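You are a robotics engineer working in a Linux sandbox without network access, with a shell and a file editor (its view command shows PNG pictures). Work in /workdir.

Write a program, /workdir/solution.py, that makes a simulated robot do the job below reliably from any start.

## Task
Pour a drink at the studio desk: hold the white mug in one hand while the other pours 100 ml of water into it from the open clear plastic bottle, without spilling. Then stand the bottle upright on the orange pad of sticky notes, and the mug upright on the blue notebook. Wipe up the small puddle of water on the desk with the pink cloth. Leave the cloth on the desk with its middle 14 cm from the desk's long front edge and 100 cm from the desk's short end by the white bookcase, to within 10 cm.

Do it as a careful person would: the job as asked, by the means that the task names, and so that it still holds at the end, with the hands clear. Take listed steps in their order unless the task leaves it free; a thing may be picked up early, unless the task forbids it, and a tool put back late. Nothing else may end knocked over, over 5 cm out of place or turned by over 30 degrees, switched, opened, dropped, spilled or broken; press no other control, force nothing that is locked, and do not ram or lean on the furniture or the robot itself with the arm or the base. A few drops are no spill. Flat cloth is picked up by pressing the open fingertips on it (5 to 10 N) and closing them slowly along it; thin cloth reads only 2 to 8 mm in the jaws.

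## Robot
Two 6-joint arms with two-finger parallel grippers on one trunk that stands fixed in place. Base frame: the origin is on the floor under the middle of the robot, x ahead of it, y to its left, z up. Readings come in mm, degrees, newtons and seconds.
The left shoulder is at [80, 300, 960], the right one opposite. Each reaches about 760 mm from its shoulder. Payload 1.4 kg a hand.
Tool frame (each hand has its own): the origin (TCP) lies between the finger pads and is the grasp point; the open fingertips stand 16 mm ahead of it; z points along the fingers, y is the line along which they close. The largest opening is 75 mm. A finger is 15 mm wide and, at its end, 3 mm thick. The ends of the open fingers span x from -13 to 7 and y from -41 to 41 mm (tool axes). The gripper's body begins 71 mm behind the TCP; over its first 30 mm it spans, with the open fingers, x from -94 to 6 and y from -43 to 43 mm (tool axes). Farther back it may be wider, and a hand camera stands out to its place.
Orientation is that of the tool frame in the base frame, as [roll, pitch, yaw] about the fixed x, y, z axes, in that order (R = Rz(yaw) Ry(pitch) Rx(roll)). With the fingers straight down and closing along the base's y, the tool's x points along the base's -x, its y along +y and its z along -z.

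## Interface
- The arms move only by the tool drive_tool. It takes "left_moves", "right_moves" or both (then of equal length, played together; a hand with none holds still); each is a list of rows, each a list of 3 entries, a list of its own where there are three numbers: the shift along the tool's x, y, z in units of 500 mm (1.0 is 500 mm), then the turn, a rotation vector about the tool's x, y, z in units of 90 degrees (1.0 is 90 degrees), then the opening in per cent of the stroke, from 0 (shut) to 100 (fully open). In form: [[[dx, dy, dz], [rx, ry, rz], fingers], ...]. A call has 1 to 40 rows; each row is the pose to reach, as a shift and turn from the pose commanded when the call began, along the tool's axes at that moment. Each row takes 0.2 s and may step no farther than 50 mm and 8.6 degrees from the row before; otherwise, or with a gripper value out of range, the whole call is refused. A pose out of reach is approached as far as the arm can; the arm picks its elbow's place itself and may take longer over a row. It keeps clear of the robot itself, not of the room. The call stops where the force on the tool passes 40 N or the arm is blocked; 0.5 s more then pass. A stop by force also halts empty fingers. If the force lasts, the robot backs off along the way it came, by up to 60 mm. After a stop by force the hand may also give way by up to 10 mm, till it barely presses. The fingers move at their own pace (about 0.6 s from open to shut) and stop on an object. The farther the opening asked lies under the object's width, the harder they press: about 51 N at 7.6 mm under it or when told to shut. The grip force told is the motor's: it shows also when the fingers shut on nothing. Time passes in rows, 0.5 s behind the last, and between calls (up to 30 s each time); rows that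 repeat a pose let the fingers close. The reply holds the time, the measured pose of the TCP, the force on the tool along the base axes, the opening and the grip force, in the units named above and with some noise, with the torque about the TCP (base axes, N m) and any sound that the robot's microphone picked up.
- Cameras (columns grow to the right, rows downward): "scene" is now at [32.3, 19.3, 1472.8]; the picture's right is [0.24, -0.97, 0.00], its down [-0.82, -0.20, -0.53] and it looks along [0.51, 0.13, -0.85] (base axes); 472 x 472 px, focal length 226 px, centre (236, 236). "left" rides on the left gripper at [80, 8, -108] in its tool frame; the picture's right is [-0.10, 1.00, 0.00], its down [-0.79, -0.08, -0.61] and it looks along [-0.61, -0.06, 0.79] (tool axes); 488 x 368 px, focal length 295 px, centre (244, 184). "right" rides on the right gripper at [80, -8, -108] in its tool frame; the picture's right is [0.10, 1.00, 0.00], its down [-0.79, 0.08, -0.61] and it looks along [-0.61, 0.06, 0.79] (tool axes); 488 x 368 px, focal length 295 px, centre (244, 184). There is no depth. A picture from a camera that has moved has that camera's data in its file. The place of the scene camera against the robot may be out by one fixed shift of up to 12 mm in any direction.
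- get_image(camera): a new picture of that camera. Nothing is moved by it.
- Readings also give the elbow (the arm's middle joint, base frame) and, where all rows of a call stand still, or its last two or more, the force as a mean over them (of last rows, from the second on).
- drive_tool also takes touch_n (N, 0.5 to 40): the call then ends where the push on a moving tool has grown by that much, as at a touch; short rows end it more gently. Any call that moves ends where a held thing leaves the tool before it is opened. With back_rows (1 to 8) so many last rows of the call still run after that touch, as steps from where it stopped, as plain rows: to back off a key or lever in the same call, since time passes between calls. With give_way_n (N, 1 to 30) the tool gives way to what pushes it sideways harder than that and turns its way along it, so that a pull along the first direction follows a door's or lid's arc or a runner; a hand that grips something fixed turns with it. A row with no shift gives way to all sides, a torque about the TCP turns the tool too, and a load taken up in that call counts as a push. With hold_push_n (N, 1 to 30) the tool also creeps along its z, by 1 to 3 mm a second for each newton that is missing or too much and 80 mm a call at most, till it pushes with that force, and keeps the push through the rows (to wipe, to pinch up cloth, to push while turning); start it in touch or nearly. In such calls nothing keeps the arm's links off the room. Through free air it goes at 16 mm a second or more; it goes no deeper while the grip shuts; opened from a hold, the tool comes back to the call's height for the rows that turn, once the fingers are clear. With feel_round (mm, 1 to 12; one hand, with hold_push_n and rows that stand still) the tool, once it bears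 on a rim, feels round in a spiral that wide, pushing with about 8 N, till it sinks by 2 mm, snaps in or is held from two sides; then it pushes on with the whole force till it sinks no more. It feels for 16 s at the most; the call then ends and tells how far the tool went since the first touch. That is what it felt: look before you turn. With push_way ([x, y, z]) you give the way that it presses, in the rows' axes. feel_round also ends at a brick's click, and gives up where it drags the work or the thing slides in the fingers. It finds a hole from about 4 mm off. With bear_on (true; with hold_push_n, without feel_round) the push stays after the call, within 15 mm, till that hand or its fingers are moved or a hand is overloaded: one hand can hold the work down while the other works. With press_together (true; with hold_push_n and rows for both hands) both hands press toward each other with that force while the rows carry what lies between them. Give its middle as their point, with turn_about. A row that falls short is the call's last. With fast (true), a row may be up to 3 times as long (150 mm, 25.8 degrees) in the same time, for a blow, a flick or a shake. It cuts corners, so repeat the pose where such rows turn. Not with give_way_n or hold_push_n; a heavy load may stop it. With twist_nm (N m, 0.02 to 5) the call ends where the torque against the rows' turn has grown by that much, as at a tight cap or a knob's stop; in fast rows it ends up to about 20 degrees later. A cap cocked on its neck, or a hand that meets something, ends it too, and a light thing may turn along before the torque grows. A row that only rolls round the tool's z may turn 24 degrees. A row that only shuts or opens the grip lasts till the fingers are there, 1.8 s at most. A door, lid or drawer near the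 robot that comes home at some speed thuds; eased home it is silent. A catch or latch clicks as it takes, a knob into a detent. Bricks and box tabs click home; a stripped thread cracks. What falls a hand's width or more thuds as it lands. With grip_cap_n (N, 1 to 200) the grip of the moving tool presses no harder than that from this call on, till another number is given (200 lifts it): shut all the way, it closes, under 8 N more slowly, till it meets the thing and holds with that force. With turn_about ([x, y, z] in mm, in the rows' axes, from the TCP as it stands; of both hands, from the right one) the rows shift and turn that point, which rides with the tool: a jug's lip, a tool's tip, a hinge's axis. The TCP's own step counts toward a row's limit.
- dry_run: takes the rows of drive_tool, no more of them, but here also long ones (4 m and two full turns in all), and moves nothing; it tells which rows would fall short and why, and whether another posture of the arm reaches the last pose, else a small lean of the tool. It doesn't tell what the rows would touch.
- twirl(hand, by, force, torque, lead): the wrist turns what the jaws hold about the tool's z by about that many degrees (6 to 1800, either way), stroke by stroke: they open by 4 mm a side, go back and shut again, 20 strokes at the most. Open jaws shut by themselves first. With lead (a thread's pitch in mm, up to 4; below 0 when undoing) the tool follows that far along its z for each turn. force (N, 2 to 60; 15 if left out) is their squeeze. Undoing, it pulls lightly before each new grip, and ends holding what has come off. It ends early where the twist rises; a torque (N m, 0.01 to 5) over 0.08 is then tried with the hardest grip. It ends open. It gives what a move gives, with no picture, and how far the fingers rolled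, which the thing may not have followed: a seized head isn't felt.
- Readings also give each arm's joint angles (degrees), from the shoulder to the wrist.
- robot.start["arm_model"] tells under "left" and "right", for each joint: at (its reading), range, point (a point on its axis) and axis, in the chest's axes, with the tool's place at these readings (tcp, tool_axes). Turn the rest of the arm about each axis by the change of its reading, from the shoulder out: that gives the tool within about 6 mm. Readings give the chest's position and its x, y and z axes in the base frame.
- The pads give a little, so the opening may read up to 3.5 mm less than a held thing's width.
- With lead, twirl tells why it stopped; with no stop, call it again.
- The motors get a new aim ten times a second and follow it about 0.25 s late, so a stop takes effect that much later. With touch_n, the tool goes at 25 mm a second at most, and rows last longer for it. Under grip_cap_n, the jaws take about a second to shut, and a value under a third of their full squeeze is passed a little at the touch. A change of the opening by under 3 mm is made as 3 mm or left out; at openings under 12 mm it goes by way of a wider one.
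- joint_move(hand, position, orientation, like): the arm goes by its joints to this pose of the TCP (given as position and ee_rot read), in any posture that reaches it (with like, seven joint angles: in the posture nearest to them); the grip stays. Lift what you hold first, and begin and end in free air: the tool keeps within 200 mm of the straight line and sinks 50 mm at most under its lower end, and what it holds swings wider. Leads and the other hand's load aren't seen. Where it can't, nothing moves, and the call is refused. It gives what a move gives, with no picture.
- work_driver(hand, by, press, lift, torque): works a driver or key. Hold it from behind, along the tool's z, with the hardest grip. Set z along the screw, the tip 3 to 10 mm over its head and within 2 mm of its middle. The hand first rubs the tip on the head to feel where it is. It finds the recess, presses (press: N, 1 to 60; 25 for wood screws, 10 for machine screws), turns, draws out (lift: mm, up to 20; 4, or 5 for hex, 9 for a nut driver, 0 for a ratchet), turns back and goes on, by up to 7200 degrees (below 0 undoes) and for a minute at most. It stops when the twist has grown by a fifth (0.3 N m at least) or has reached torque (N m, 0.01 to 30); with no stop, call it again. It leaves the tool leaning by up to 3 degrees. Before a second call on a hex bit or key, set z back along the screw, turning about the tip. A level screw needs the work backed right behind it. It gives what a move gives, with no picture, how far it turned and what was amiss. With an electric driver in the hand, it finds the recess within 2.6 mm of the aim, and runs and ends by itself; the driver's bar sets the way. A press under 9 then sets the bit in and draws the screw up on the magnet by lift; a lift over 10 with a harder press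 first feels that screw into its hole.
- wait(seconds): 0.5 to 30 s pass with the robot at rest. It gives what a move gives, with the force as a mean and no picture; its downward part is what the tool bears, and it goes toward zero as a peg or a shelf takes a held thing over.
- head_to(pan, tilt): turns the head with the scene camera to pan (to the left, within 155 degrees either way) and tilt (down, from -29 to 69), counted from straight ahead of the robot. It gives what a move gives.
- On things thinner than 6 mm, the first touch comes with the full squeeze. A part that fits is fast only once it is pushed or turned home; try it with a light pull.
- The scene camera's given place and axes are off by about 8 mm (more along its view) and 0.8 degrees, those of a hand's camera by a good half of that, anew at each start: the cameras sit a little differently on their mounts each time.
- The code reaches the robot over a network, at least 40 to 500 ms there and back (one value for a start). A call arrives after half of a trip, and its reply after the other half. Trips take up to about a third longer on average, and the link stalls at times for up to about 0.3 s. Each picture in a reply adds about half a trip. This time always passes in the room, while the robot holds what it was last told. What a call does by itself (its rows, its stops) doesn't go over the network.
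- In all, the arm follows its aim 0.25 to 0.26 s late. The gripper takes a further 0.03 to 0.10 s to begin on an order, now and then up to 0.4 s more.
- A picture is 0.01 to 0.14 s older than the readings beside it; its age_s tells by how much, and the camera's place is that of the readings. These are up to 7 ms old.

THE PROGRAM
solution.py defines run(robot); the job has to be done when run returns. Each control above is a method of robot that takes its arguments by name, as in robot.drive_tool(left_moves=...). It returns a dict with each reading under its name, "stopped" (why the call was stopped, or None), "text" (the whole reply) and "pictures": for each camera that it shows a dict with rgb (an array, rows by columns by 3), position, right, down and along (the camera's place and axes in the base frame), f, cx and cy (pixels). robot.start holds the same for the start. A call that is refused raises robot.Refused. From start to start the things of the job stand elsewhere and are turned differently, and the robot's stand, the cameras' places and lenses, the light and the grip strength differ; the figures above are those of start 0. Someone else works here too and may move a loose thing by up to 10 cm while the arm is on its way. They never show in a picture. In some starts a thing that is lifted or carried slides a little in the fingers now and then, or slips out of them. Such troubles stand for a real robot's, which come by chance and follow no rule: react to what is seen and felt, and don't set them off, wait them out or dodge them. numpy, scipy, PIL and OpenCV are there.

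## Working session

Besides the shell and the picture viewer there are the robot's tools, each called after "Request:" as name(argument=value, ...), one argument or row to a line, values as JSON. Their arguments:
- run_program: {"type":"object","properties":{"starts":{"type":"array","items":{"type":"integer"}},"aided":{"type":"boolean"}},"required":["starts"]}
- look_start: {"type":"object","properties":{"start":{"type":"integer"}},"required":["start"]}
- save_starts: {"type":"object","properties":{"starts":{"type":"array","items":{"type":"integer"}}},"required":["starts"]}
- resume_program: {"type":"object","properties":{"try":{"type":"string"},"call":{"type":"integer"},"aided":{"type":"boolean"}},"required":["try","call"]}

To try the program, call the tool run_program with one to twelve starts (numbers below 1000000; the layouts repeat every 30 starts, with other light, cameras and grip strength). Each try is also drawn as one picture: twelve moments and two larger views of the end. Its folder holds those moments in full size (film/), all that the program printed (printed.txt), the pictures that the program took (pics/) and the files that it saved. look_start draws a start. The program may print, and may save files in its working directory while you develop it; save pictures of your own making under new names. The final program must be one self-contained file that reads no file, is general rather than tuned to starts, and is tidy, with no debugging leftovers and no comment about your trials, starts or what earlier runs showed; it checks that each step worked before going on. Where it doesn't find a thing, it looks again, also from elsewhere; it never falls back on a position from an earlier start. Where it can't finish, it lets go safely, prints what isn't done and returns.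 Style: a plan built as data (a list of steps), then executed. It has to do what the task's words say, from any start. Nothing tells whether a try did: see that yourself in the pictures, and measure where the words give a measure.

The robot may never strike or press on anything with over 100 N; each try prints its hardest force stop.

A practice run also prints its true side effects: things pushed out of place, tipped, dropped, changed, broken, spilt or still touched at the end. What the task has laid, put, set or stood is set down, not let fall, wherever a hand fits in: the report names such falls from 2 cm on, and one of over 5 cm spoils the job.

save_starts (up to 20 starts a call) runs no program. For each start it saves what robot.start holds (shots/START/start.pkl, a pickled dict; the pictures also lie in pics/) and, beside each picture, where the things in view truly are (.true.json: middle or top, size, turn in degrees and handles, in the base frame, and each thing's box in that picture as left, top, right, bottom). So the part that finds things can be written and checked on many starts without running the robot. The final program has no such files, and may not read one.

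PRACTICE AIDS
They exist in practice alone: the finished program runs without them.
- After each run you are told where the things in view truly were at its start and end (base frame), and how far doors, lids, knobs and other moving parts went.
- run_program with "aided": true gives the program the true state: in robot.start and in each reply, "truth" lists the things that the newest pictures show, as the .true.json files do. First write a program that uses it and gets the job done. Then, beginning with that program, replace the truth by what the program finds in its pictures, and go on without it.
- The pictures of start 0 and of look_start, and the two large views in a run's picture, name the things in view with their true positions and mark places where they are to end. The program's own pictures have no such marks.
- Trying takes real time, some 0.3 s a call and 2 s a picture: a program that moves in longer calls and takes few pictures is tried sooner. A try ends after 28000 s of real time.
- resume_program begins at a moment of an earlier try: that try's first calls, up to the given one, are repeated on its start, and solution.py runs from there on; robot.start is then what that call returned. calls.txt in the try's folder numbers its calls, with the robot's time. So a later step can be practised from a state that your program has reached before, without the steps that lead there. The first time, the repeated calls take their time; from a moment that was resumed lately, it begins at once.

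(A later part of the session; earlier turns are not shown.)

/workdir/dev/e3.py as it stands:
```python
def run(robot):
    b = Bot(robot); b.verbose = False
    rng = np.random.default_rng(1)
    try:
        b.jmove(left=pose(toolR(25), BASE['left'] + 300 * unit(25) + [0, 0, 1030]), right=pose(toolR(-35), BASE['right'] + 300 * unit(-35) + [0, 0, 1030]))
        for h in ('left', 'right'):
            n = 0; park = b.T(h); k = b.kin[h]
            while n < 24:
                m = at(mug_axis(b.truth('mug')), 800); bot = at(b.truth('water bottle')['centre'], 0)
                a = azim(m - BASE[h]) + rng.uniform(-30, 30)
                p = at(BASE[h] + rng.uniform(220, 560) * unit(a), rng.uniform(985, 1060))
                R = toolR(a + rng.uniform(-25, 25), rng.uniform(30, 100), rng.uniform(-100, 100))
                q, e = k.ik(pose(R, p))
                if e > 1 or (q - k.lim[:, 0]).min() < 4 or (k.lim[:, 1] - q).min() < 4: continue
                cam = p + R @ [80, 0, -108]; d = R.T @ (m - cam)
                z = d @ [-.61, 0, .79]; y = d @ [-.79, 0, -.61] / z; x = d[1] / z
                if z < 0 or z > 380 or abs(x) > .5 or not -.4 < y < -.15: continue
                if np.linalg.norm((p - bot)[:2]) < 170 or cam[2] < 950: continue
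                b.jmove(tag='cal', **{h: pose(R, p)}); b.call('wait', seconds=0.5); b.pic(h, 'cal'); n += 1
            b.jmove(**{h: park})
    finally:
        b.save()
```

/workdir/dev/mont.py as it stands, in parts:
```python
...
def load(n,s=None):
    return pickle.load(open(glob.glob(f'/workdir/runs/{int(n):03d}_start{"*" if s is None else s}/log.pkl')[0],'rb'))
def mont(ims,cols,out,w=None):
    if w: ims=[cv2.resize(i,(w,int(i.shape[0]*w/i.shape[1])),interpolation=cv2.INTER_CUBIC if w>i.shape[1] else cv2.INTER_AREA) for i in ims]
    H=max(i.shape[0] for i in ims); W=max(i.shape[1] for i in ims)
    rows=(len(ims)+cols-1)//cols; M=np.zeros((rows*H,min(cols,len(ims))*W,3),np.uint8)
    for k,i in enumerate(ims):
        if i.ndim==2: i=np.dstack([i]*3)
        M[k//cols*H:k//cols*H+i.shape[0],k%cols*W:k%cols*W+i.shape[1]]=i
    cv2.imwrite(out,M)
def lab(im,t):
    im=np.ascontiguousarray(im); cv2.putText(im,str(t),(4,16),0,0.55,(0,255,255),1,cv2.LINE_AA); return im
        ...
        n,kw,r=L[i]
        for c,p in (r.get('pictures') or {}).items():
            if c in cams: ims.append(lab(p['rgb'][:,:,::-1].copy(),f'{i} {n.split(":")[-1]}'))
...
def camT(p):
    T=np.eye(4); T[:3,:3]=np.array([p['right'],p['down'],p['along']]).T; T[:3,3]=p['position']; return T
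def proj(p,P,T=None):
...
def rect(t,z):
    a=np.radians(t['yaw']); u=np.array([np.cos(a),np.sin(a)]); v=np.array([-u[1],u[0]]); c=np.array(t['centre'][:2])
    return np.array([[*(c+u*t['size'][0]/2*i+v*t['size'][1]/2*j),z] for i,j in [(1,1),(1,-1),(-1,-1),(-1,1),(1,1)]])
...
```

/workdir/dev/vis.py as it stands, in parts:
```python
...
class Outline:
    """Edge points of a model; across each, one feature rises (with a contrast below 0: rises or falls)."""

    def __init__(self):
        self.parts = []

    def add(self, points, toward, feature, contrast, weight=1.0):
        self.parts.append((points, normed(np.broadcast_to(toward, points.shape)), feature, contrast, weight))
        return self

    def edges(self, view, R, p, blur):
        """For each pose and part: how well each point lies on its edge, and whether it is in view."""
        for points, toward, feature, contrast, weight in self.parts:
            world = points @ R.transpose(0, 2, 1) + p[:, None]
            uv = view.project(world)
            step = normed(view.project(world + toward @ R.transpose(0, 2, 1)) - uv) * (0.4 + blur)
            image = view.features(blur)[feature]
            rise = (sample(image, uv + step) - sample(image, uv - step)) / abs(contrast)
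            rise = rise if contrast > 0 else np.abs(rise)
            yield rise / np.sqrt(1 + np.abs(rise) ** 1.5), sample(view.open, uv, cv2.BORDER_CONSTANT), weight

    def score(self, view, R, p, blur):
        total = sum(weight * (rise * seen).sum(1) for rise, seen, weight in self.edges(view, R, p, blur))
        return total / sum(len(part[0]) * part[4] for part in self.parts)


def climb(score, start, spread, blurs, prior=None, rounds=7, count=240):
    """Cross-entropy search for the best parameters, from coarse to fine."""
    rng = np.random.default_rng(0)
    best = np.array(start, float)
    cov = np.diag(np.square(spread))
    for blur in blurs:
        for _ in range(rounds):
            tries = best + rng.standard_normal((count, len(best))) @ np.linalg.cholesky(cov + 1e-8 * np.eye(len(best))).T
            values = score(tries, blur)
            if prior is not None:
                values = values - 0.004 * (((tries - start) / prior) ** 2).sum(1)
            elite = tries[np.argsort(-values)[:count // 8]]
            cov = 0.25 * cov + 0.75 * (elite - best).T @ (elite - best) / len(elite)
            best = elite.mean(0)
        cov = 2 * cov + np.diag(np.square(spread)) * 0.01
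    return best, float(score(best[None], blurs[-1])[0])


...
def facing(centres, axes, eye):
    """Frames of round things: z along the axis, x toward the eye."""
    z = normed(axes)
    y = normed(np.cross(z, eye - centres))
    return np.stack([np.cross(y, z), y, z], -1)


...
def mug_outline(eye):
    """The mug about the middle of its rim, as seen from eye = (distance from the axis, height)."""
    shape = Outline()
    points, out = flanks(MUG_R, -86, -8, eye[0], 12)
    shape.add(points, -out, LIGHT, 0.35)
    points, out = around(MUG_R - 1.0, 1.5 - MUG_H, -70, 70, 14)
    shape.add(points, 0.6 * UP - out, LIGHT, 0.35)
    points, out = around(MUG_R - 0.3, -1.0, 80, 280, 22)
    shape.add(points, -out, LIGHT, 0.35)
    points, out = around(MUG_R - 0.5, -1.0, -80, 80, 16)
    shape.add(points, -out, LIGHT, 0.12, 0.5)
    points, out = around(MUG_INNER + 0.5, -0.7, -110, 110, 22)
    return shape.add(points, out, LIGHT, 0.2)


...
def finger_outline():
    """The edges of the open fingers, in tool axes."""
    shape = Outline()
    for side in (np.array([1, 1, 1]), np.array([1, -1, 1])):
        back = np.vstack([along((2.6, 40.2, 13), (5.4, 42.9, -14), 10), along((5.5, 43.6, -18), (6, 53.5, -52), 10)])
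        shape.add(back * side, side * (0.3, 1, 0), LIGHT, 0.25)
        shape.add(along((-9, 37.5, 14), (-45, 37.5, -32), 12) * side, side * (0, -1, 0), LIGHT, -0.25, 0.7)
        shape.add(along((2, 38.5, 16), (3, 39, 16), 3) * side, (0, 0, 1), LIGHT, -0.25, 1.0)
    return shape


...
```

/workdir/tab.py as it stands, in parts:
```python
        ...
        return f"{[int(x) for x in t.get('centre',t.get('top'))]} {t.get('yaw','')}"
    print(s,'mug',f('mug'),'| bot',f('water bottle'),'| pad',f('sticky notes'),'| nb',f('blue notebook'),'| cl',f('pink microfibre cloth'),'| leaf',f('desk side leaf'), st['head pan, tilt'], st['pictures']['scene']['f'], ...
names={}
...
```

```bash
mkdir -p /workdir/src; cd /workdir/src; cat > a_geo.py <<'E'
"""Pour a drink at the studio desk, put bottle and mug in their places, and wipe up the puddle.

Lengths are in mm and angles in degrees; a pose is a 4 x 4 matrix in the robot's base frame.
The left hand holds the mug by its rim, so that its camera sees the water rise; the right hand pours.
"""
from collections import namedtuple

import cv2
import numpy as np
from scipy.spatial.transform import Rotation as Rot

DESK_Z = 750.0
MUG_R, MUG_INNER, MUG_H = 39.0, 35.0, 95.0
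BOTTLE_R, BOTTLE_H = 32.0, 213.0
LABEL = (65.2, 114.5)
RING_R, RING = 13.2, (198.5, 202.0)
PAD = (76.0, 76.0, 10.0)
NOTEBOOK = (148.0, 210.0, 17.0)
STROKE = 75.0
UP = np.array([0.0, 0.0, 1.0])


class Trouble(Exception):
    """A step did not work."""


# ---------------------------------------------------------------- geometry

def normed(v):
    return v / np.maximum(np.linalg.norm(v, axis=-1, keepdims=True), 1e-9)


def length(v):
    return float(np.linalg.norm(v))


def at(point, z):
    return np.array([point[0], point[1], z], float)


def toward(angle):
    return np.array([np.cos(np.radians(angle)), np.sin(np.radians(angle)), 0.0])


def bearing(v):
    return float(np.degrees(np.arctan2(v[1], v[0])))


def wrapped(angle):
    return (angle + 180) % 360 - 180


def lean_of(axis):
    return float(np.degrees(np.arccos(np.clip(axis[2], -1, 1))))


def turn(vector):
    return cv2.Rodrigues(np.radians(np.asarray(vector, float)))[0]


def turn_of(R):
    return Rot.from_matrix(R).as_rotvec(degrees=True)


def upright(axis):
    """The least turn that sets an axis upright."""
    return turn(normed(np.cross(axis, UP)) * lean_of(axis))


def pose(R, p):
    T = np.eye(4)
    T[:3, :3], T[:3, 3] = R, p
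    return T


def placed(T, points):
    return np.asarray(points, float) @ T[:3, :3].T + T[:3, 3]


def shifted(T, shift):
    return pose(T[:3, :3], T[:3, 3] + shift)


def backed(T, distance):
    return shifted(T, -distance * T[:3, 2])


def between(A, B, share):
    R = turn(share * turn_of(B[:3, :3] @ A[:3, :3].T)) @ A[:3, :3]
    return pose(R, A[:3, 3] + share * (B[:3, 3] - A[:3, 3]))


def apart(A, B):
    """The shift and the turn between two poses."""
    return length(B[:3, 3] - A[:3, 3]), length(turn_of(B[:3, :3] @ A[:3, :3].T))


def pointing(heading, pitch=90.0):
    """Tool axes with the fingers along a heading, pitched below the horizon, and the camera behind or under them."""
    return turn(heading * UP) @ turn([0, pitch - 90, 0]) @ np.diag([-1.0, 1.0, -1.0])


# ---------------------------------------------------------------- arms and their errors

class Arm:
    """One arm's chain of joints. Its error is an offset of each joint and a shift of the whole."""

    TURNING = [0, 1, 3, 4, 5, 6]

    def __init__(self, start, hand):
        model, chest = start["arm_model"][hand], np.array(start["chest position"])
        self.home = np.array(model["at"])[self.TURNING]
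        self.range = np.array(model["range"])[self.TURNING]
        self.points = np.array(model["point"])[self.TURNING] + chest
        self.axes = normed(np.array(model["axis"])[self.TURNING])
        self.home_tool = pose(Rot.from_matrix(np.array(model["tool_axes"]).T).as_matrix(), model["tcp"] + chest)
        self.foot = at(self.points[0], 0)
        self.error = np.zeros(9)
        home_miss = np.column_stack([np.radians(np.cross(self.axes, self.home_tool[:3, 3] - self.points)).T, np.eye(3)])
        self.prior = np.vstack([np.diag(1 / np.array([1.2, 1.6, 1.0, 4.0, 2.2, 2.8, 15, 15, 15])), home_miss / 4.5])

    def chain(self, joints, error):
        """The tool's pose, and a point on and the direction of each joint's axis."""
        R, p, points, axes = np.eye(3), error[6:], [], []
        for point, axis, angle in zip(self.points, self.axes, joints + error[:6] - self.home):
            points.append(R @ point + p)
            axes.append(R @ axis)
            R = R @ turn(axis * angle)
            p = points[-1] - R @ point
        return pose(R, p) @ self.home_tool, np.array(points), np.array(axes)

    def tool(self, joints):
        return self.chain(joints, self.error)[0]

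    def as_read(self, joints):
        return self.chain(joints, np.zeros(9))[0]

    def reach(self, goal, near=None, margin=1.0):
        """The joint readings that bring the tool nearest to a pose, and by how much it misses."""
        joints = np.array(self.home if near is None else near, float)
        for _ in range(40):
            T, points, axes = self.chain(joints, self.error)
            miss = np.r_[goal[:3, 3] - T[:3, 3], 200 * cv2.Rodrigues(goal[:3, :3] @ T[:3, :3].T)[0].ravel()]
            J = np.vstack([np.cross(axes, T[:3, 3] - points).T, 200 * axes.T])
            step = np.degrees(np.linalg.solve(J.T @ J + 30 * np.eye(6), J.T @ miss))
            step *= min(1, 20 / max(np.abs(step).max(), 1e-9))
            step = np.clip(joints + step, self.range[:, 0] + margin, self.range[:, 1] - margin) - joints
            joints += step
            if np.abs(step).max() < 0.005:
                break
        return joints, length(miss)

    def can_reach(self, goal, margin=3.0):
        return self.reach(goal, margin=margin)[1] < 1


class Head:
    """The scene camera. Its error is a turn on its mount and a shift."""

    def __init__(self):
        self.error = np.zeros(6)
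        self.prior = np.diag(1 / np.array([0.6, 0.6, 0.6, 9, 9, 9]))

    def chain(self, given, error):
        T = pose(given[:3, :3] @ turn(error[:3]), given[:3, 3] + error[3:])
        return T, np.tile(T[:3, 3], (3, 1)), T[:3, :3].T


Sighting = namedtuple("Sighting", "camera reading centre axis weights lean spot level")


class Survey:
    """Fits the errors of the arms and the scene camera to all sightings of things that stand upright on the desk."""

    def __init__(self, carriers):
        self.carriers = carriers
        self.sightings = []
        self.spots = []
        self.spot_of = {}

    def forget(self, name):
        self.spot_of.pop(name, None)

    def place(self, name):
        return self.spots[self.spot_of[name]].copy()

    def add(self, name, view, centre, axis, level, lean):
        """Take in a sighting; a thing that is not where it was counts as moved."""
        T = self.carriers[view.camera].chain(view.reading, self.carriers[view.camera].error)[0]
        sight, distance = normed(centre - view.p), length(centre - view.p)
        along_sight = np.outer(sight, sight)
        weights = (np.eye(3) - along_sight) / (1.2 + 0.5 * distance / view.f) + along_sight / (1.2 + (distance / 180) ** 3)
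        new = Sighting(view.camera, view.reading, placed(np.linalg.inv(T), centre), axis @ T[:3, :3], weights, lean,
                       len(self.spots), level)
        choices = [(new, self.spots + [at(centre, level)], 14.0)]
        if name in self.spot_of:
            choices.append((new._replace(spot=self.spot_of[name]), self.spots, 0.0))
        fits = [(*self.fit(self.sightings + [sighting], spots), sighting, price) for sighting, spots, price in choices]
        _, errors, self.spots, sighting, _ = min(fits, key=lambda fit: fit[0] + fit[4])
        for camera, error in errors.items():
            self.carriers[camera].error = error
        self.sightings.append(sighting)
        self.spot_of[name] = sighting.spot

    def fit(self, sightings, spots):
        sizes = np.cumsum([0] + [len(carrier.error) for carrier in self.carriers.values()])
        part = {camera: slice(*sizes[i:i + 2]) for i, camera in enumerate(self.carriers)}
        x = np.concatenate([carrier.error for carrier in self.carriers.values()] + [spot[:2] for spot in spots])
        for _ in range(4):
            rows, misses = [], []
            for camera, carrier in self.carriers.items():
                rows.append(np.zeros((len(carrier.prior), len(x))))
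                rows[-1][:, part[camera]] = carrier.prior
                misses.append(carrier.prior @ x[part[camera]])
            for seen in sightings:
                T, points, axes = self.carriers[seen.camera].chain(seen.reading, x[part[seen.camera]])
                centre, axis = placed(T, seen.centre), T[:3, :3] @ seen.axis
                spot = slice(sizes[-1] + 2 * seen.spot, sizes[-1] + 2 * seen.spot + 2)
                lean_miss = np.degrees(axis[:2]) / seen.lean
                trust = (1 + lean_miss @ lean_miss / 4) ** -0.5
                J = np.zeros((5, len(x)))
                J[:3, part[seen.camera]] = seen.weights @ np.column_stack([np.radians(np.cross(axes, centre - points)).T, np.eye(3)])
                J[3:, part[seen.camera]] = np.pad(np.cross(axes, axis).T[:2], ((0, 0), (0, 3))) * trust / seen.lean
                J[:3, spot] = -seen.weights[:, :2]
                rows.append(J)
                misses.append(np.r_[seen.weights @ (centre - at(x[spot], seen.level)), trust * lean_miss])
            J, miss = np.vstack(rows), np.concatenate(misses)
            step = np.linalg.solve(J.T @ J, -J.T @ miss)
            x = x + step
        spots = [at(xy, spot[2]) for xy, spot in zip(x[sizes[-1]:].reshape(-1, 2), spots)]
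        return length(miss + J @ step) ** 2, {camera: x[part[camera]] for camera in part}, spots


E
cat > b_vis.py <<'E'
# ---------------------------------------------------------------- pictures

def paint(red_green, green_blue, spread):
    """A feature that is the brightness where the colour is the given one."""
    def feature(r, g, b):
        off = (r - g - red_green) ** 2 + (g - b - green_blue) ** 2
        return np.exp(np.maximum(r, b) - 0.5 * (off / spread ** 2) ** 2) / 140
    return feature


FEATURES = {
    "light": lambda r, g, b: 0.6 * r + 0.4 * g,
    "orange": lambda r, g, b: np.minimum(r - b, 4 * (r - g) + 0.15),
    "green": lambda r, g, b: g - 0.5 * np.maximum(r, b) - 0.5 * r,
    "pad": paint(0.25, 0.33, 0.17),
    "notebook": paint(-0.54, -0.55, 0.24),
    "cloth": paint(0.22, -0.15, 0.15),
}


def camera_pose(picture):
    axes = np.array([picture["right"], picture["down"], picture["along"]], float).T
    return pose(Rot.from_matrix(axes).as_matrix(), picture["position"])


class View:
    """One picture, the pose of its camera, and which of its pixels the hand leaves open."""

    def __init__(self, picture, T, camera, reading):
        self.rgb = np.asarray(picture["rgb"])
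        self.R, self.p = T[:3, :3], T[:3, 3]
        self.camera, self.reading = camera, reading
        self.f = float(picture["f"])
        self.c = np.array([picture["cx"], picture["cy"]], float) - 0.5
        self.open = np.ones(self.rgb.shape[:2], np.float32)
        self.cache = {}

    def feature(self, name, blur):
        if blur not in self.cache:
            smooth = cv2.GaussianBlur(self.rgb.astype(np.float32), (0, 0), blur)
            self.cache[blur] = np.log(smooth + 12).transpose(2, 0, 1)
        if (name, blur) not in self.cache:
            self.cache[name, blur] = FEATURES[name](*self.cache[blur]).astype(np.float32)
        return self.cache[name, blur]

    def project(self, points):
        local = (points - self.p) @ self.R
        return self.c + self.f * local[..., :2] / np.maximum(local[..., 2:], 5.0)

    def on_level(self, uv, z):
        uv = (np.asarray(uv, float) - self.c) / self.f
        ray = np.concatenate([uv, np.ones_like(uv[..., :1])], -1) @ self.R.T
        return self.p + ray * (z - self.p[2]) / np.minimum(ray[..., 2:], -1e-3)

    def hull(self, points):
        mask = np.zeros_like(self.open)
        cv2.fillConvexPoly(mask, cv2.convexHull(np.round(np.clip(self.project(points), -3000, 3000)).astype(np.int32)), 1.0)
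        return mask

    def hide_hand(self, tool, width):
        finger = np.array([(6, -1, 18), (-9, -1, 18), (6, 5, 18), (8, 8, -15), (8, 19, -55), (8, -1, -55), (-61, -1, -47)], float)
        body = [(x, y, z) for x, z in ((6, -58), (6, -100), (-60, -47), (-94, -71)) for y in (-48, 48)]
        for part in (body, finger + (0, width / 2, 0), (finger + (0, width / 2, 0)) * (1, -1, 1)):
            self.open *= 1 - self.hull(placed(tool, part))

    def pixel_at(self, point):
        return length(point - self.p) / self.f


def sample(image, uv, outside=cv2.BORDER_REPLICATE):
    flat = np.ascontiguousarray(uv.reshape(-1, uv.shape[-2], 2), np.float32)
    values = cv2.remap(image, flat, None, cv2.INTER_LINEAR, borderMode=outside)
    return values.reshape(uv.shape[:-1] + image.shape[2:])


class Outline:
    """Edge points of a model; across each, one feature rises (with a contrast below 0: rises or falls)."""

    def __init__(self):
        self.parts = []

    def add(self, points, way, feature, contrast, weight=1.0):
        self.parts.append((points, normed(np.broadcast_to(way, points.shape)), feature, contrast, weight))
        return self

    def score(self, view, R, p, blur):
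        """For each of many poses: how well the points that are in view lie on their edges."""
        total = in_view = 0
        for points, way, feature, contrast, weight in self.parts:
            world = points @ R.transpose(0, 2, 1) + p[:, None]
            uv = view.project(world)
            step = normed(view.project(world + way @ R.transpose(0, 2, 1)) - uv) * (0.4 + blur)
            image = view.feature(feature, blur)
            rise = (sample(image, uv + step) - sample(image, uv - step)) / abs(contrast)
            rise = rise if contrast > 0 else np.abs(rise)
            seen = weight * sample(view.open, uv, cv2.BORDER_CONSTANT)
            total = total + (seen * rise / np.sqrt(1 + np.abs(rise) ** 1.5)).sum(1)
            in_view = in_view + seen.sum(1)
        count = sum(len(part[0]) * part[4] for part in self.parts)
        return total / (0.4 * count + 0.6 * in_view)


def climb(score, start, spread, blurs, prior=None, rounds=7, count=240):
    """Cross-entropy search for the best parameters, from coarse to fine."""
    rng = np.random.default_rng(0)
    best = np.array(start, float)
    cov = np.diag(np.square(spread))
    for blur in blurs:
        for _ in range(rounds):
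            tries = best + rng.standard_normal((count, len(best))) @ np.linalg.cholesky(cov + 1e-8 * np.eye(len(best))).T
            values = score(tries, blur)
            if prior is not None:
                values = values - 0.004 * (((tries - start) / prior) ** 2).sum(1)
            elite = tries[np.argsort(-values)[:count // 8]]
            cov = 0.25 * cov + 0.75 * (elite - best).T @ (elite - best) / len(elite)
            best = elite.mean(0)
        cov = 2 * cov + np.diag(np.square(spread)) * 0.01
    return best, float(score(best[None], blurs[-1])[0])


def grid(centre, reach, step, levels=(0.0,)):
    ticks = np.arange(-(reach // step), reach // step + 1) * step
    offsets = np.stack(np.meshgrid(ticks, ticks, levels), -1).reshape(-1, 3)
    return centre + offsets[np.linalg.norm(offsets[:, :2], axis=1) <= reach]


def peaks(places, values, gap, count):
    found, values = [], values.copy()
    for _ in range(count):
        found.append(places[np.argmax(values)])
        values[np.linalg.norm(places - found[-1], axis=1) < gap] = -np.inf
    return found


def around(radius, z, first=-180, last=180, count=24):
    angle = np.radians(first + (last - first) * (np.arange(count) + 0.5) / count)
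    out = np.stack([np.cos(angle), np.sin(angle), 0 * angle], 1)
    return out * radius + [0, 0, z], out


def flanks(radius, low, high, distance, count):
    angle = np.arccos(min(radius / distance, 0.9))
    out = np.repeat([[np.cos(angle), np.sin(angle), 0], [np.cos(angle), -np.sin(angle), 0]], count, 0)
    return out * radius + np.outer(np.tile(np.linspace(low, high, count), 2), UP), out


def facing(centres, axes, eye):
    """Frames of round things: z along the axis, x toward the eye."""
    z = normed(np.broadcast_to(axes, np.shape(centres)))
    y = normed(np.cross(z, eye - centres))
    return np.stack([np.cross(y, z), y, z], -1)


def seen_from(view, centre, axis):
    offset = view.p - centre
    return length(np.cross(offset, axis)), offset @ axis


def mug_outline(eye):
    """The mug about the middle of its rim, as seen from eye = (distance from the axis, height)."""
    shape = Outline()
    points, out = flanks(MUG_R, -86, -8, eye[0], 12)
    shape.add(points, -out, "light", 0.35)
    points, out = around(MUG_R - 1.0, 1.5 - MUG_H, -70, 70, 14)
    shape.add(points, 0.6 * UP - out, "light", 0.35)
    points, out = around(MUG_R - 0.3, -1.0, 80, 280, 22)
    shape.add(points, -out, "light", 0.35)
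    points, out = around(MUG_R - 0.5, -1.0, -80, 80, 16)
    shape.add(points, -out, "light", 0.12, 0.5)
    points, out = around(MUG_INNER + 0.5, -0.7, -110, 110, 22)
    return shape.add(points, out, "light", 0.2)


def bottle_outline(eye):
    """The bottle about the middle of its foot: from near by its label and neck ring, from afar its water too."""
    shape = Outline()
    points, out = flanks(BOTTLE_R, LABEL[0] + 2, LABEL[1] - 2, eye[0], 12)
    label_top = around(BOTTLE_R, LABEL[1] - 1.5, -72, 72, 16)[0]
    label_foot = around(BOTTLE_R, LABEL[0], -72, 72, 16)[0]
    if np.hypot(*eye) > 650:
        shape.add(points, -out, "light", 0.4).add(label_top, -UP, "light", 0.25, 0.7).add(label_foot, UP, "green", 0.1, 0.5)
        points, out = flanks(BOTTLE_R, 12, LABEL[0] - 5, eye[0], 8)
        shape.add(points, -out, "light", 0.25, 0.6)
        points, out = around(BOTTLE_R - 2, 3, -70, 70, 12)
        shape.add(points, UP - out, "light", 0.25, 0.6)
        points, out = around(BOTTLE_R, LABEL[1], 110, 250, 12)
        shape.add(points, -out, "light", 0.25, 0.6)
        points, out = around(RING_R + 3, np.mean(RING), count=16)
        return shape.add(points, -out, "orange", 0.25, 1.6)
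    shape.add(points, -out, "light", -0.25, 0.6).add(points, -out, "orange", -0.12, 0.4)
    shape.add(label_top, -UP, "light", 0.3).add(label_top, UP, "green", 0.1, 0.4)
    shape.add(label_top + 1.5 * UP, -UP, "green", 0.1, 0.4).add(label_foot, UP, "green", 0.15, 1.3)
    shape.add(around(RING_R, RING[0], -65, 65, 8)[0], UP, "orange", 0.2, 1.5)
    shape.add(around(RING_R, RING[1], -65, 65, 8)[0], -UP, "orange", 0.2, 1.5)
    points, out = flanks(RING_R, RING[0] + 1.5, RING[1] - 1.5, eye[0], 2)
    return shape.add(points, -out, "orange", 0.2, 1.5)


def finger_outline():
    """The edges of the open fingers, in tool axes."""
    shape = Outline()
    for side in (np.array([1, 1, 1]), np.array([1, -1, 1])):
        back = np.vstack([np.linspace((2.6, 40.2, 13), (5.4, 42.9, -14), 10), np.linspace((5.5, 43.6, -18), (6, 53.5, -52), 10)])
        shape.add(back * side, side * (0.3, 1, 0), "light", 0.25)
        shape.add(np.linspace((-9, 37.5, 14), (-45, 37.5, -32), 12) * side, side * (0, -1, 0), "light", -0.25, 0.7)
        shape.add(np.linspace((2, 38.5, 16), (3, 39, 16), 3) * side, (0, 0, 1), "light", -0.25)
    return shape


def fit_fingers(views, mount):
    """How far the open fingers truly stand from where a camera on this mount expects them, in tool axes."""
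    shape = finger_outline()
    tools = [pose(view.R, view.p) @ np.linalg.inv(mount) for view in views]

    def score(x, blur):
        return sum(shape.score(view, np.broadcast_to(T[:3, :3], (len(x), 3, 3)), placed(T, x), blur)
                   for view, T in zip(views, tools)) / len(views)

    places = grid(np.zeros(3), 15, 2.5, np.arange(-15, 15.1, 2.5))
    starts = peaks(places, score(places, 2.0), 7, 3)
    return max((climb(score, start, [2, 1.5, 2], (1.5, 0.7)) for start in starts), key=lambda fit: fit[1])


Fit = namedtuple("Fit", "centre axes score")
Doubt = namedtuple("Doubt", "height lean")


def blurs_for(view, point):
    pixel = view.pixel_at(point)
    return (3.0, 1.5, 0.7) if pixel < 1.2 else (2.0, 1.2, 0.7) if pixel < 2.2 else (1.0, 0.6)


class Round:
    """A round thing: its outline, the height of its origin over its foot, and that of its middle over the origin."""

    def __init__(self, outline, origin, middle, least, lean):
        self.outline, self.origin, self.middle, self.least, self.lean = outline, origin, middle, least, lean

    def refine(self, view, centre, axis, shift, lean):
        """Refine place and axis; shift and lean tell how unsure they are."""
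        shape = self.outline(seen_from(view, centre, axis))
        frame = facing(centre, axis, view.p)

        def poses(x):
            axes = normed(axis + np.radians(x[:, 3:]) @ frame[:, :2].T)
            centres = centre + self.middle * (axis - axes) + x[:, :3]
            return facing(centres, axes, view.p), centres

        spread = np.r_[np.broadcast_to(shift, 3), lean, lean]
        best, score = climb(lambda x, blur: shape.score(view, *poses(x), blur), np.zeros(5), 0.6 * spread,
                            blurs_for(view, centre), spread)
        R, p = poses(best[None])
        return Fit(p[0], R[0], score)

    def find(self, view, near, reach, doubt):
        """Search round a place for the thing standing upright."""
        blur = blurs_for(view, near)[0]
        step = max(view.pixel_at(near) * blur, reach / 85)
        places = grid(near, reach, step, doubt.height * np.array([-2, -1, 0, 1, 2] if doubt.height > 5 else [0]))
        shape = self.outline(seen_from(view, near, UP))
        values = np.concatenate([shape.score(view, facing(some, UP, view.p), some, blur)
                                 for some in np.array_split(places, 1 + len(places) // 8000)])
        fits = [self.refine(view, place, UP, (5, 5, doubt.height), doubt.lean) for place in peaks(places, values, 20, 3)]
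        return max(fits, key=lambda fit: fit.score)


class Slab:
    """A flat box of one colour; its origin is the middle of its top."""

    def __init__(self, size, colour, contrast, least):
        self.size, self.colour, self.origin, self.least, self.lean = size, colour, size[2], least, 30.0
        self.shape = Outline()
        half = np.array([size[0], size[1], 0]) / 2
        for out, side in (((1, 0, 0), (0, 1, 0)), ((0, 1, 0), (1, 0, 0))):
            for sign in (1, -1):
                middle, run = sign * half * out, 0.88 * half * side
                self.shape.add(np.linspace(middle - run, middle + run, 12), -sign * np.array(out), colour, contrast)

    def find(self, view, near, reach, doubt):
        blurs = blurs_for(view, near)
        places = grid(near, reach, max(1.5 * view.pixel_at(near) * blurs[0], reach / 70))
        colour = sample(view.feature(self.colour, blurs[0]), view.project(places[None]), cv2.BORDER_CONSTANT)[0]
        places = places[np.argsort(-colour)[:700]]
        yaws = np.arange(0, 90 if self.size[0] == self.size[1] else 180, 7.5)
        tries = np.column_stack([np.repeat(places, len(yaws), 0), np.tile(yaws, len(places))])
        spread = np.array([5, 5, doubt.height, 4])

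        def score(x, blur):
            return self.shape.score(view, Rot.from_euler("z", x[:, 3:], degrees=True).as_matrix(), x[:, :3], blur)

        fits = [climb(score, start, 0.6 * spread, blurs, spread) for start in peaks(tries, score(tries, blurs[0]), 25, 3)]
        best, value = max(fits, key=lambda fit: fit[1])
        return Fit(best[:3], turn(best[3] * UP), value)


THINGS = {
    "mug": Round(mug_outline, MUG_H, -MUG_H / 2, 0.5, 0.9),
    "bottle": Round(bottle_outline, 0.0, 130.0, 0.36, 1.5),
    "pad": Slab(PAD, "pad", 0.6, 0.35),
    "notebook": Slab(NOTEBOOK, "notebook", 0.4, 0.35),
}
HANDLE_WAYS = np.arange(0, 360, 5)


def handle_evidence(view, rim):
    """For each bearing: how much a light handle shows there beside the mug's body."""
    body = np.vstack([around(MUG_R + 2, z)[0] + rim for z in (0, -MUG_H)])
    free = view.open * (1 - view.hull(body))
    light = view.feature("light", 1.0)
    bow = np.radians(np.linspace(-60, 75, 16))
    evidence = []
    for way in HANDLE_WAYS:
        line = rim + np.outer(MUG_R + 33 * np.cos(bow), toward(way)) + np.outer(29 * np.sin(bow) - 45, UP)
        uv = view.project(line)
        across = normed(np.gradient(uv, axis=0))[:, ::-1] * (1, -1) * 11 / view.pixel_at(rim)
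        lines = np.stack([uv, uv + across, uv - across])
        values, seen = sample(light, lines), sample(free, lines, cv2.BORDER_CONSTANT)
        beside = (values[1:] * seen[1:]).sum(0) / np.maximum(seen[1:].sum(0), 1e-6)
        seen = seen[0] * (seen[1:].sum(0) > 0.5)
        evidence.append((np.clip(values[0] - beside, -0.6, 0.6) * seen).sum() / (4 + seen.sum()))
    return np.array(evidence)


E
cd /workdir; cat > dev/u.py <<'E'
import sys,json,time,pickle,glob; sys.path.insert(0,'/workdir/dev')
from mont import load,mont,lab,rect
for _f in sorted(glob.glob('/workdir/src/[a-y]_*.py')): exec(compile(open(_f).read(),_f,'exec'))
np.set_printoptions(precision=1, suppress=True, linewidth=200)
def truth(L,i):
    T={}
    for _,_,r in L[:i+1]:
        for t in r.get('truth') or []: T[t['name']]=t
    return T
def shot(s):
    T={}
    for c in ['left','right','scene']:
        for t in json.load(open(f'/workdir/shots/{s}/pics/000_{c}.true.json'))['things']: T[t['name']]=t
    return pickle.load(open(f'/workdir/shots/{s}/start.pkl','rb')),T
def raw(p,c='scene'): return View(p,camera_pose(p),c,camera_pose(p))
def mug_axis(t): return at(t['centre'], 0) - 19 * toward(t['yaw'])
def dots(im,v,P,k,col=(0,0,255),r=16):
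    for u in np.clip(v.project(np.asarray(P,float)),-1e4,1e4): cv2.circle(im,tuple(np.round(((u+.5)*k-.5)*16).astype(int)),r,col,-1,cv2.LINE_AA,4)
def show(im,v,shape,R,c,k,col=(0,0,255)):
    for P,*_ in shape.parts: dots(im,v,P@R.T+c,k,col)
def show_fit(im,v,name,fit,k):
    th=THINGS[name]; show(im,v,th.shape if hasattr(th,'shape') else th.outline(seen_from(v,fit.centre,fit.axes[:,2])),fit.axes,fit.centre,k)
def big(v,k): return cv2.resize(v.rgb[:,:,::-1],None,fx=k,fy=k,interpolation=cv2.INTER_CUBIC)
def crop(im,u,k,w,h):
    M=np.float32([[1,0,w/2-u[0]*k],[0,1,h/2-u[1]*k]]); return cv2.warpAffine(im,np.round(M),(w,h))
E
cat > dev/ts.py <<'E'
exec(open('/workdir/dev/u.py').read())
R=[];ims=[]
for s in range(40):
    st,T=shot(s); v=raw(st['pictures']['scene']); C=np.array([560.,0,0]); F={}
    for n,th in THINGS.items(): F[n]=th.find(v,at(C,750+th.origin),450,Doubt(2,1))
    e=np.array([(F['mug'].centre-mug_axis(T['mug']))[:2]]+[(F[a].centre-T[b]['centre'])[:2] for a,b in (('bottle','water bottle'),('pad','sticky notes'),('notebook','blue notebook'))])
    h=wrapped(HANDLE_WAYS[np.argmax(handle_evidence(v,F['mug'].centre))]-T['mug']['yaw'])
    c=np.median(e,0); R.append(np.r_[s,c,(e-c).ravel(),[100*f.score for f in F.values()],h])
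    if s in (0,1,2,3,9,12,18,24,27,7,5,13):
        im=big(v,6); show_fit(im,v,'pad',F['pad'],6)
        dots(im,v,rect(T['sticky notes'],760)+at(c,0),6,(0,255,0)); ims.append(lab(crop(im,v.project(F['pad'].centre),6,250,250),s))
R=np.array(R); np.set_printoptions(precision=0); print(R[np.abs(R[:,3:11]).max(1)>7]); np.set_printoptions(precision=1); print(np.median(R,0)); print(R.min(0)); print(R.max(0)); print(R[:,-1])
mont(ims,6,'v/m.png',200)
E
time python3 dev/ts.py
```

```text
[[  1. -20.  -0.   2.  -1.  -7.   1.  -2.   3.   5.  -2.  85.  59.  86.  77.   6.]
 [  2.   0.   4.   3.  -1.  -9.   1.  -3.   3.   7.  -4.  82.  55.  85.  82.   2.]
 [  8.   2.   6.   1.   0.  -7.   0.  -1.  -3.   2.  -0.  82.  64.  53.  64.  -7.]
 [ 15.  -8. -12.   2.  -1.  -7.  -0.  -2.   1.   8.   0.  84.  58.  91.  92.   2.]
 [ 16. -12.   6.  -2.  -2.   2.   2.   1.   8.  -1.  -6.  94.  82.  82.  82.   5.]
 [ 17. -11. -11.  -0.   1.   0.  -1.  -3.  -4.   7.   7.  92.  54.  84.  73.  -4.]
 [ 23.   1.  13.  -1.   0.   1.  -0.   8.  -1.  -2.   2.  86.  75.  78.  78.   0.]
 [ 26.  -7.  -7.   3.   4.  -8.  -2.  -3.  -2.   8.   2.  97.  43.  88.  83.  -8.]
 [ 27.  -3.  13.  -1.  -1.  -1.   1.  13.  -3.   1.   2.  85.  60.  62.  78.   0.]
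 [ 29.  -6.  12.  -1.  -0.  -8.   2.  28.  -3.   1.   0.  88.  65.  55.  83.  -3.]
 [ 32. -16.   6.   1.   0.  -1.  -3.  -7.   0.   8.  -0.  92.  52.  96.  90.   2.]
 [ 33.   2.   5.  -2.  -2.   2.   2.   8.   2.  -3.  -7.  87.  60.  82.  80.  -6.]
 [ 38.   3.  12.   2.   1.  -2.  -1.  14.  -6.  -2.   1.  73.  54.  63.  73.  -7.]
 [ 39. -15.   1.   1.  -3.  -2.   3.  -1.   5.   8.  -6.  83.  63.  83.  81.   0.]]
[19.5 -4.6  1.6 -0.4 -0.4 -1.9  0.9  0.8  0.   1.  -0.2 85.2 65.8 84.5 81.1  1. ]
[  0.  -20.4 -20.2  -2.5  -4.4  -8.6  -3.4  -7.3  -6.4  -6.2  -7.4  67.7  43.1  53.1  63.7  -8. ]
[ 39.   22.   20.7   2.8   3.6   2.8   4.6  27.6   7.6   8.2   7.  102.1  85.2  99.5  91.7  81. ]
[ 1.  6.  2. -6.  5.  1.  5.  8. -7.  0.  2. -7. 16.  1.  1.  2.  5. -4. -5.  1. -2.  1. -4.  0. -5. -3. -8.  0. -1. -3. 81. 16.  2. -6.  0.  1.  5. 13. -7.  0.]
real	1m8.671s
user	1m10.584s
sys	0m1.920s
```

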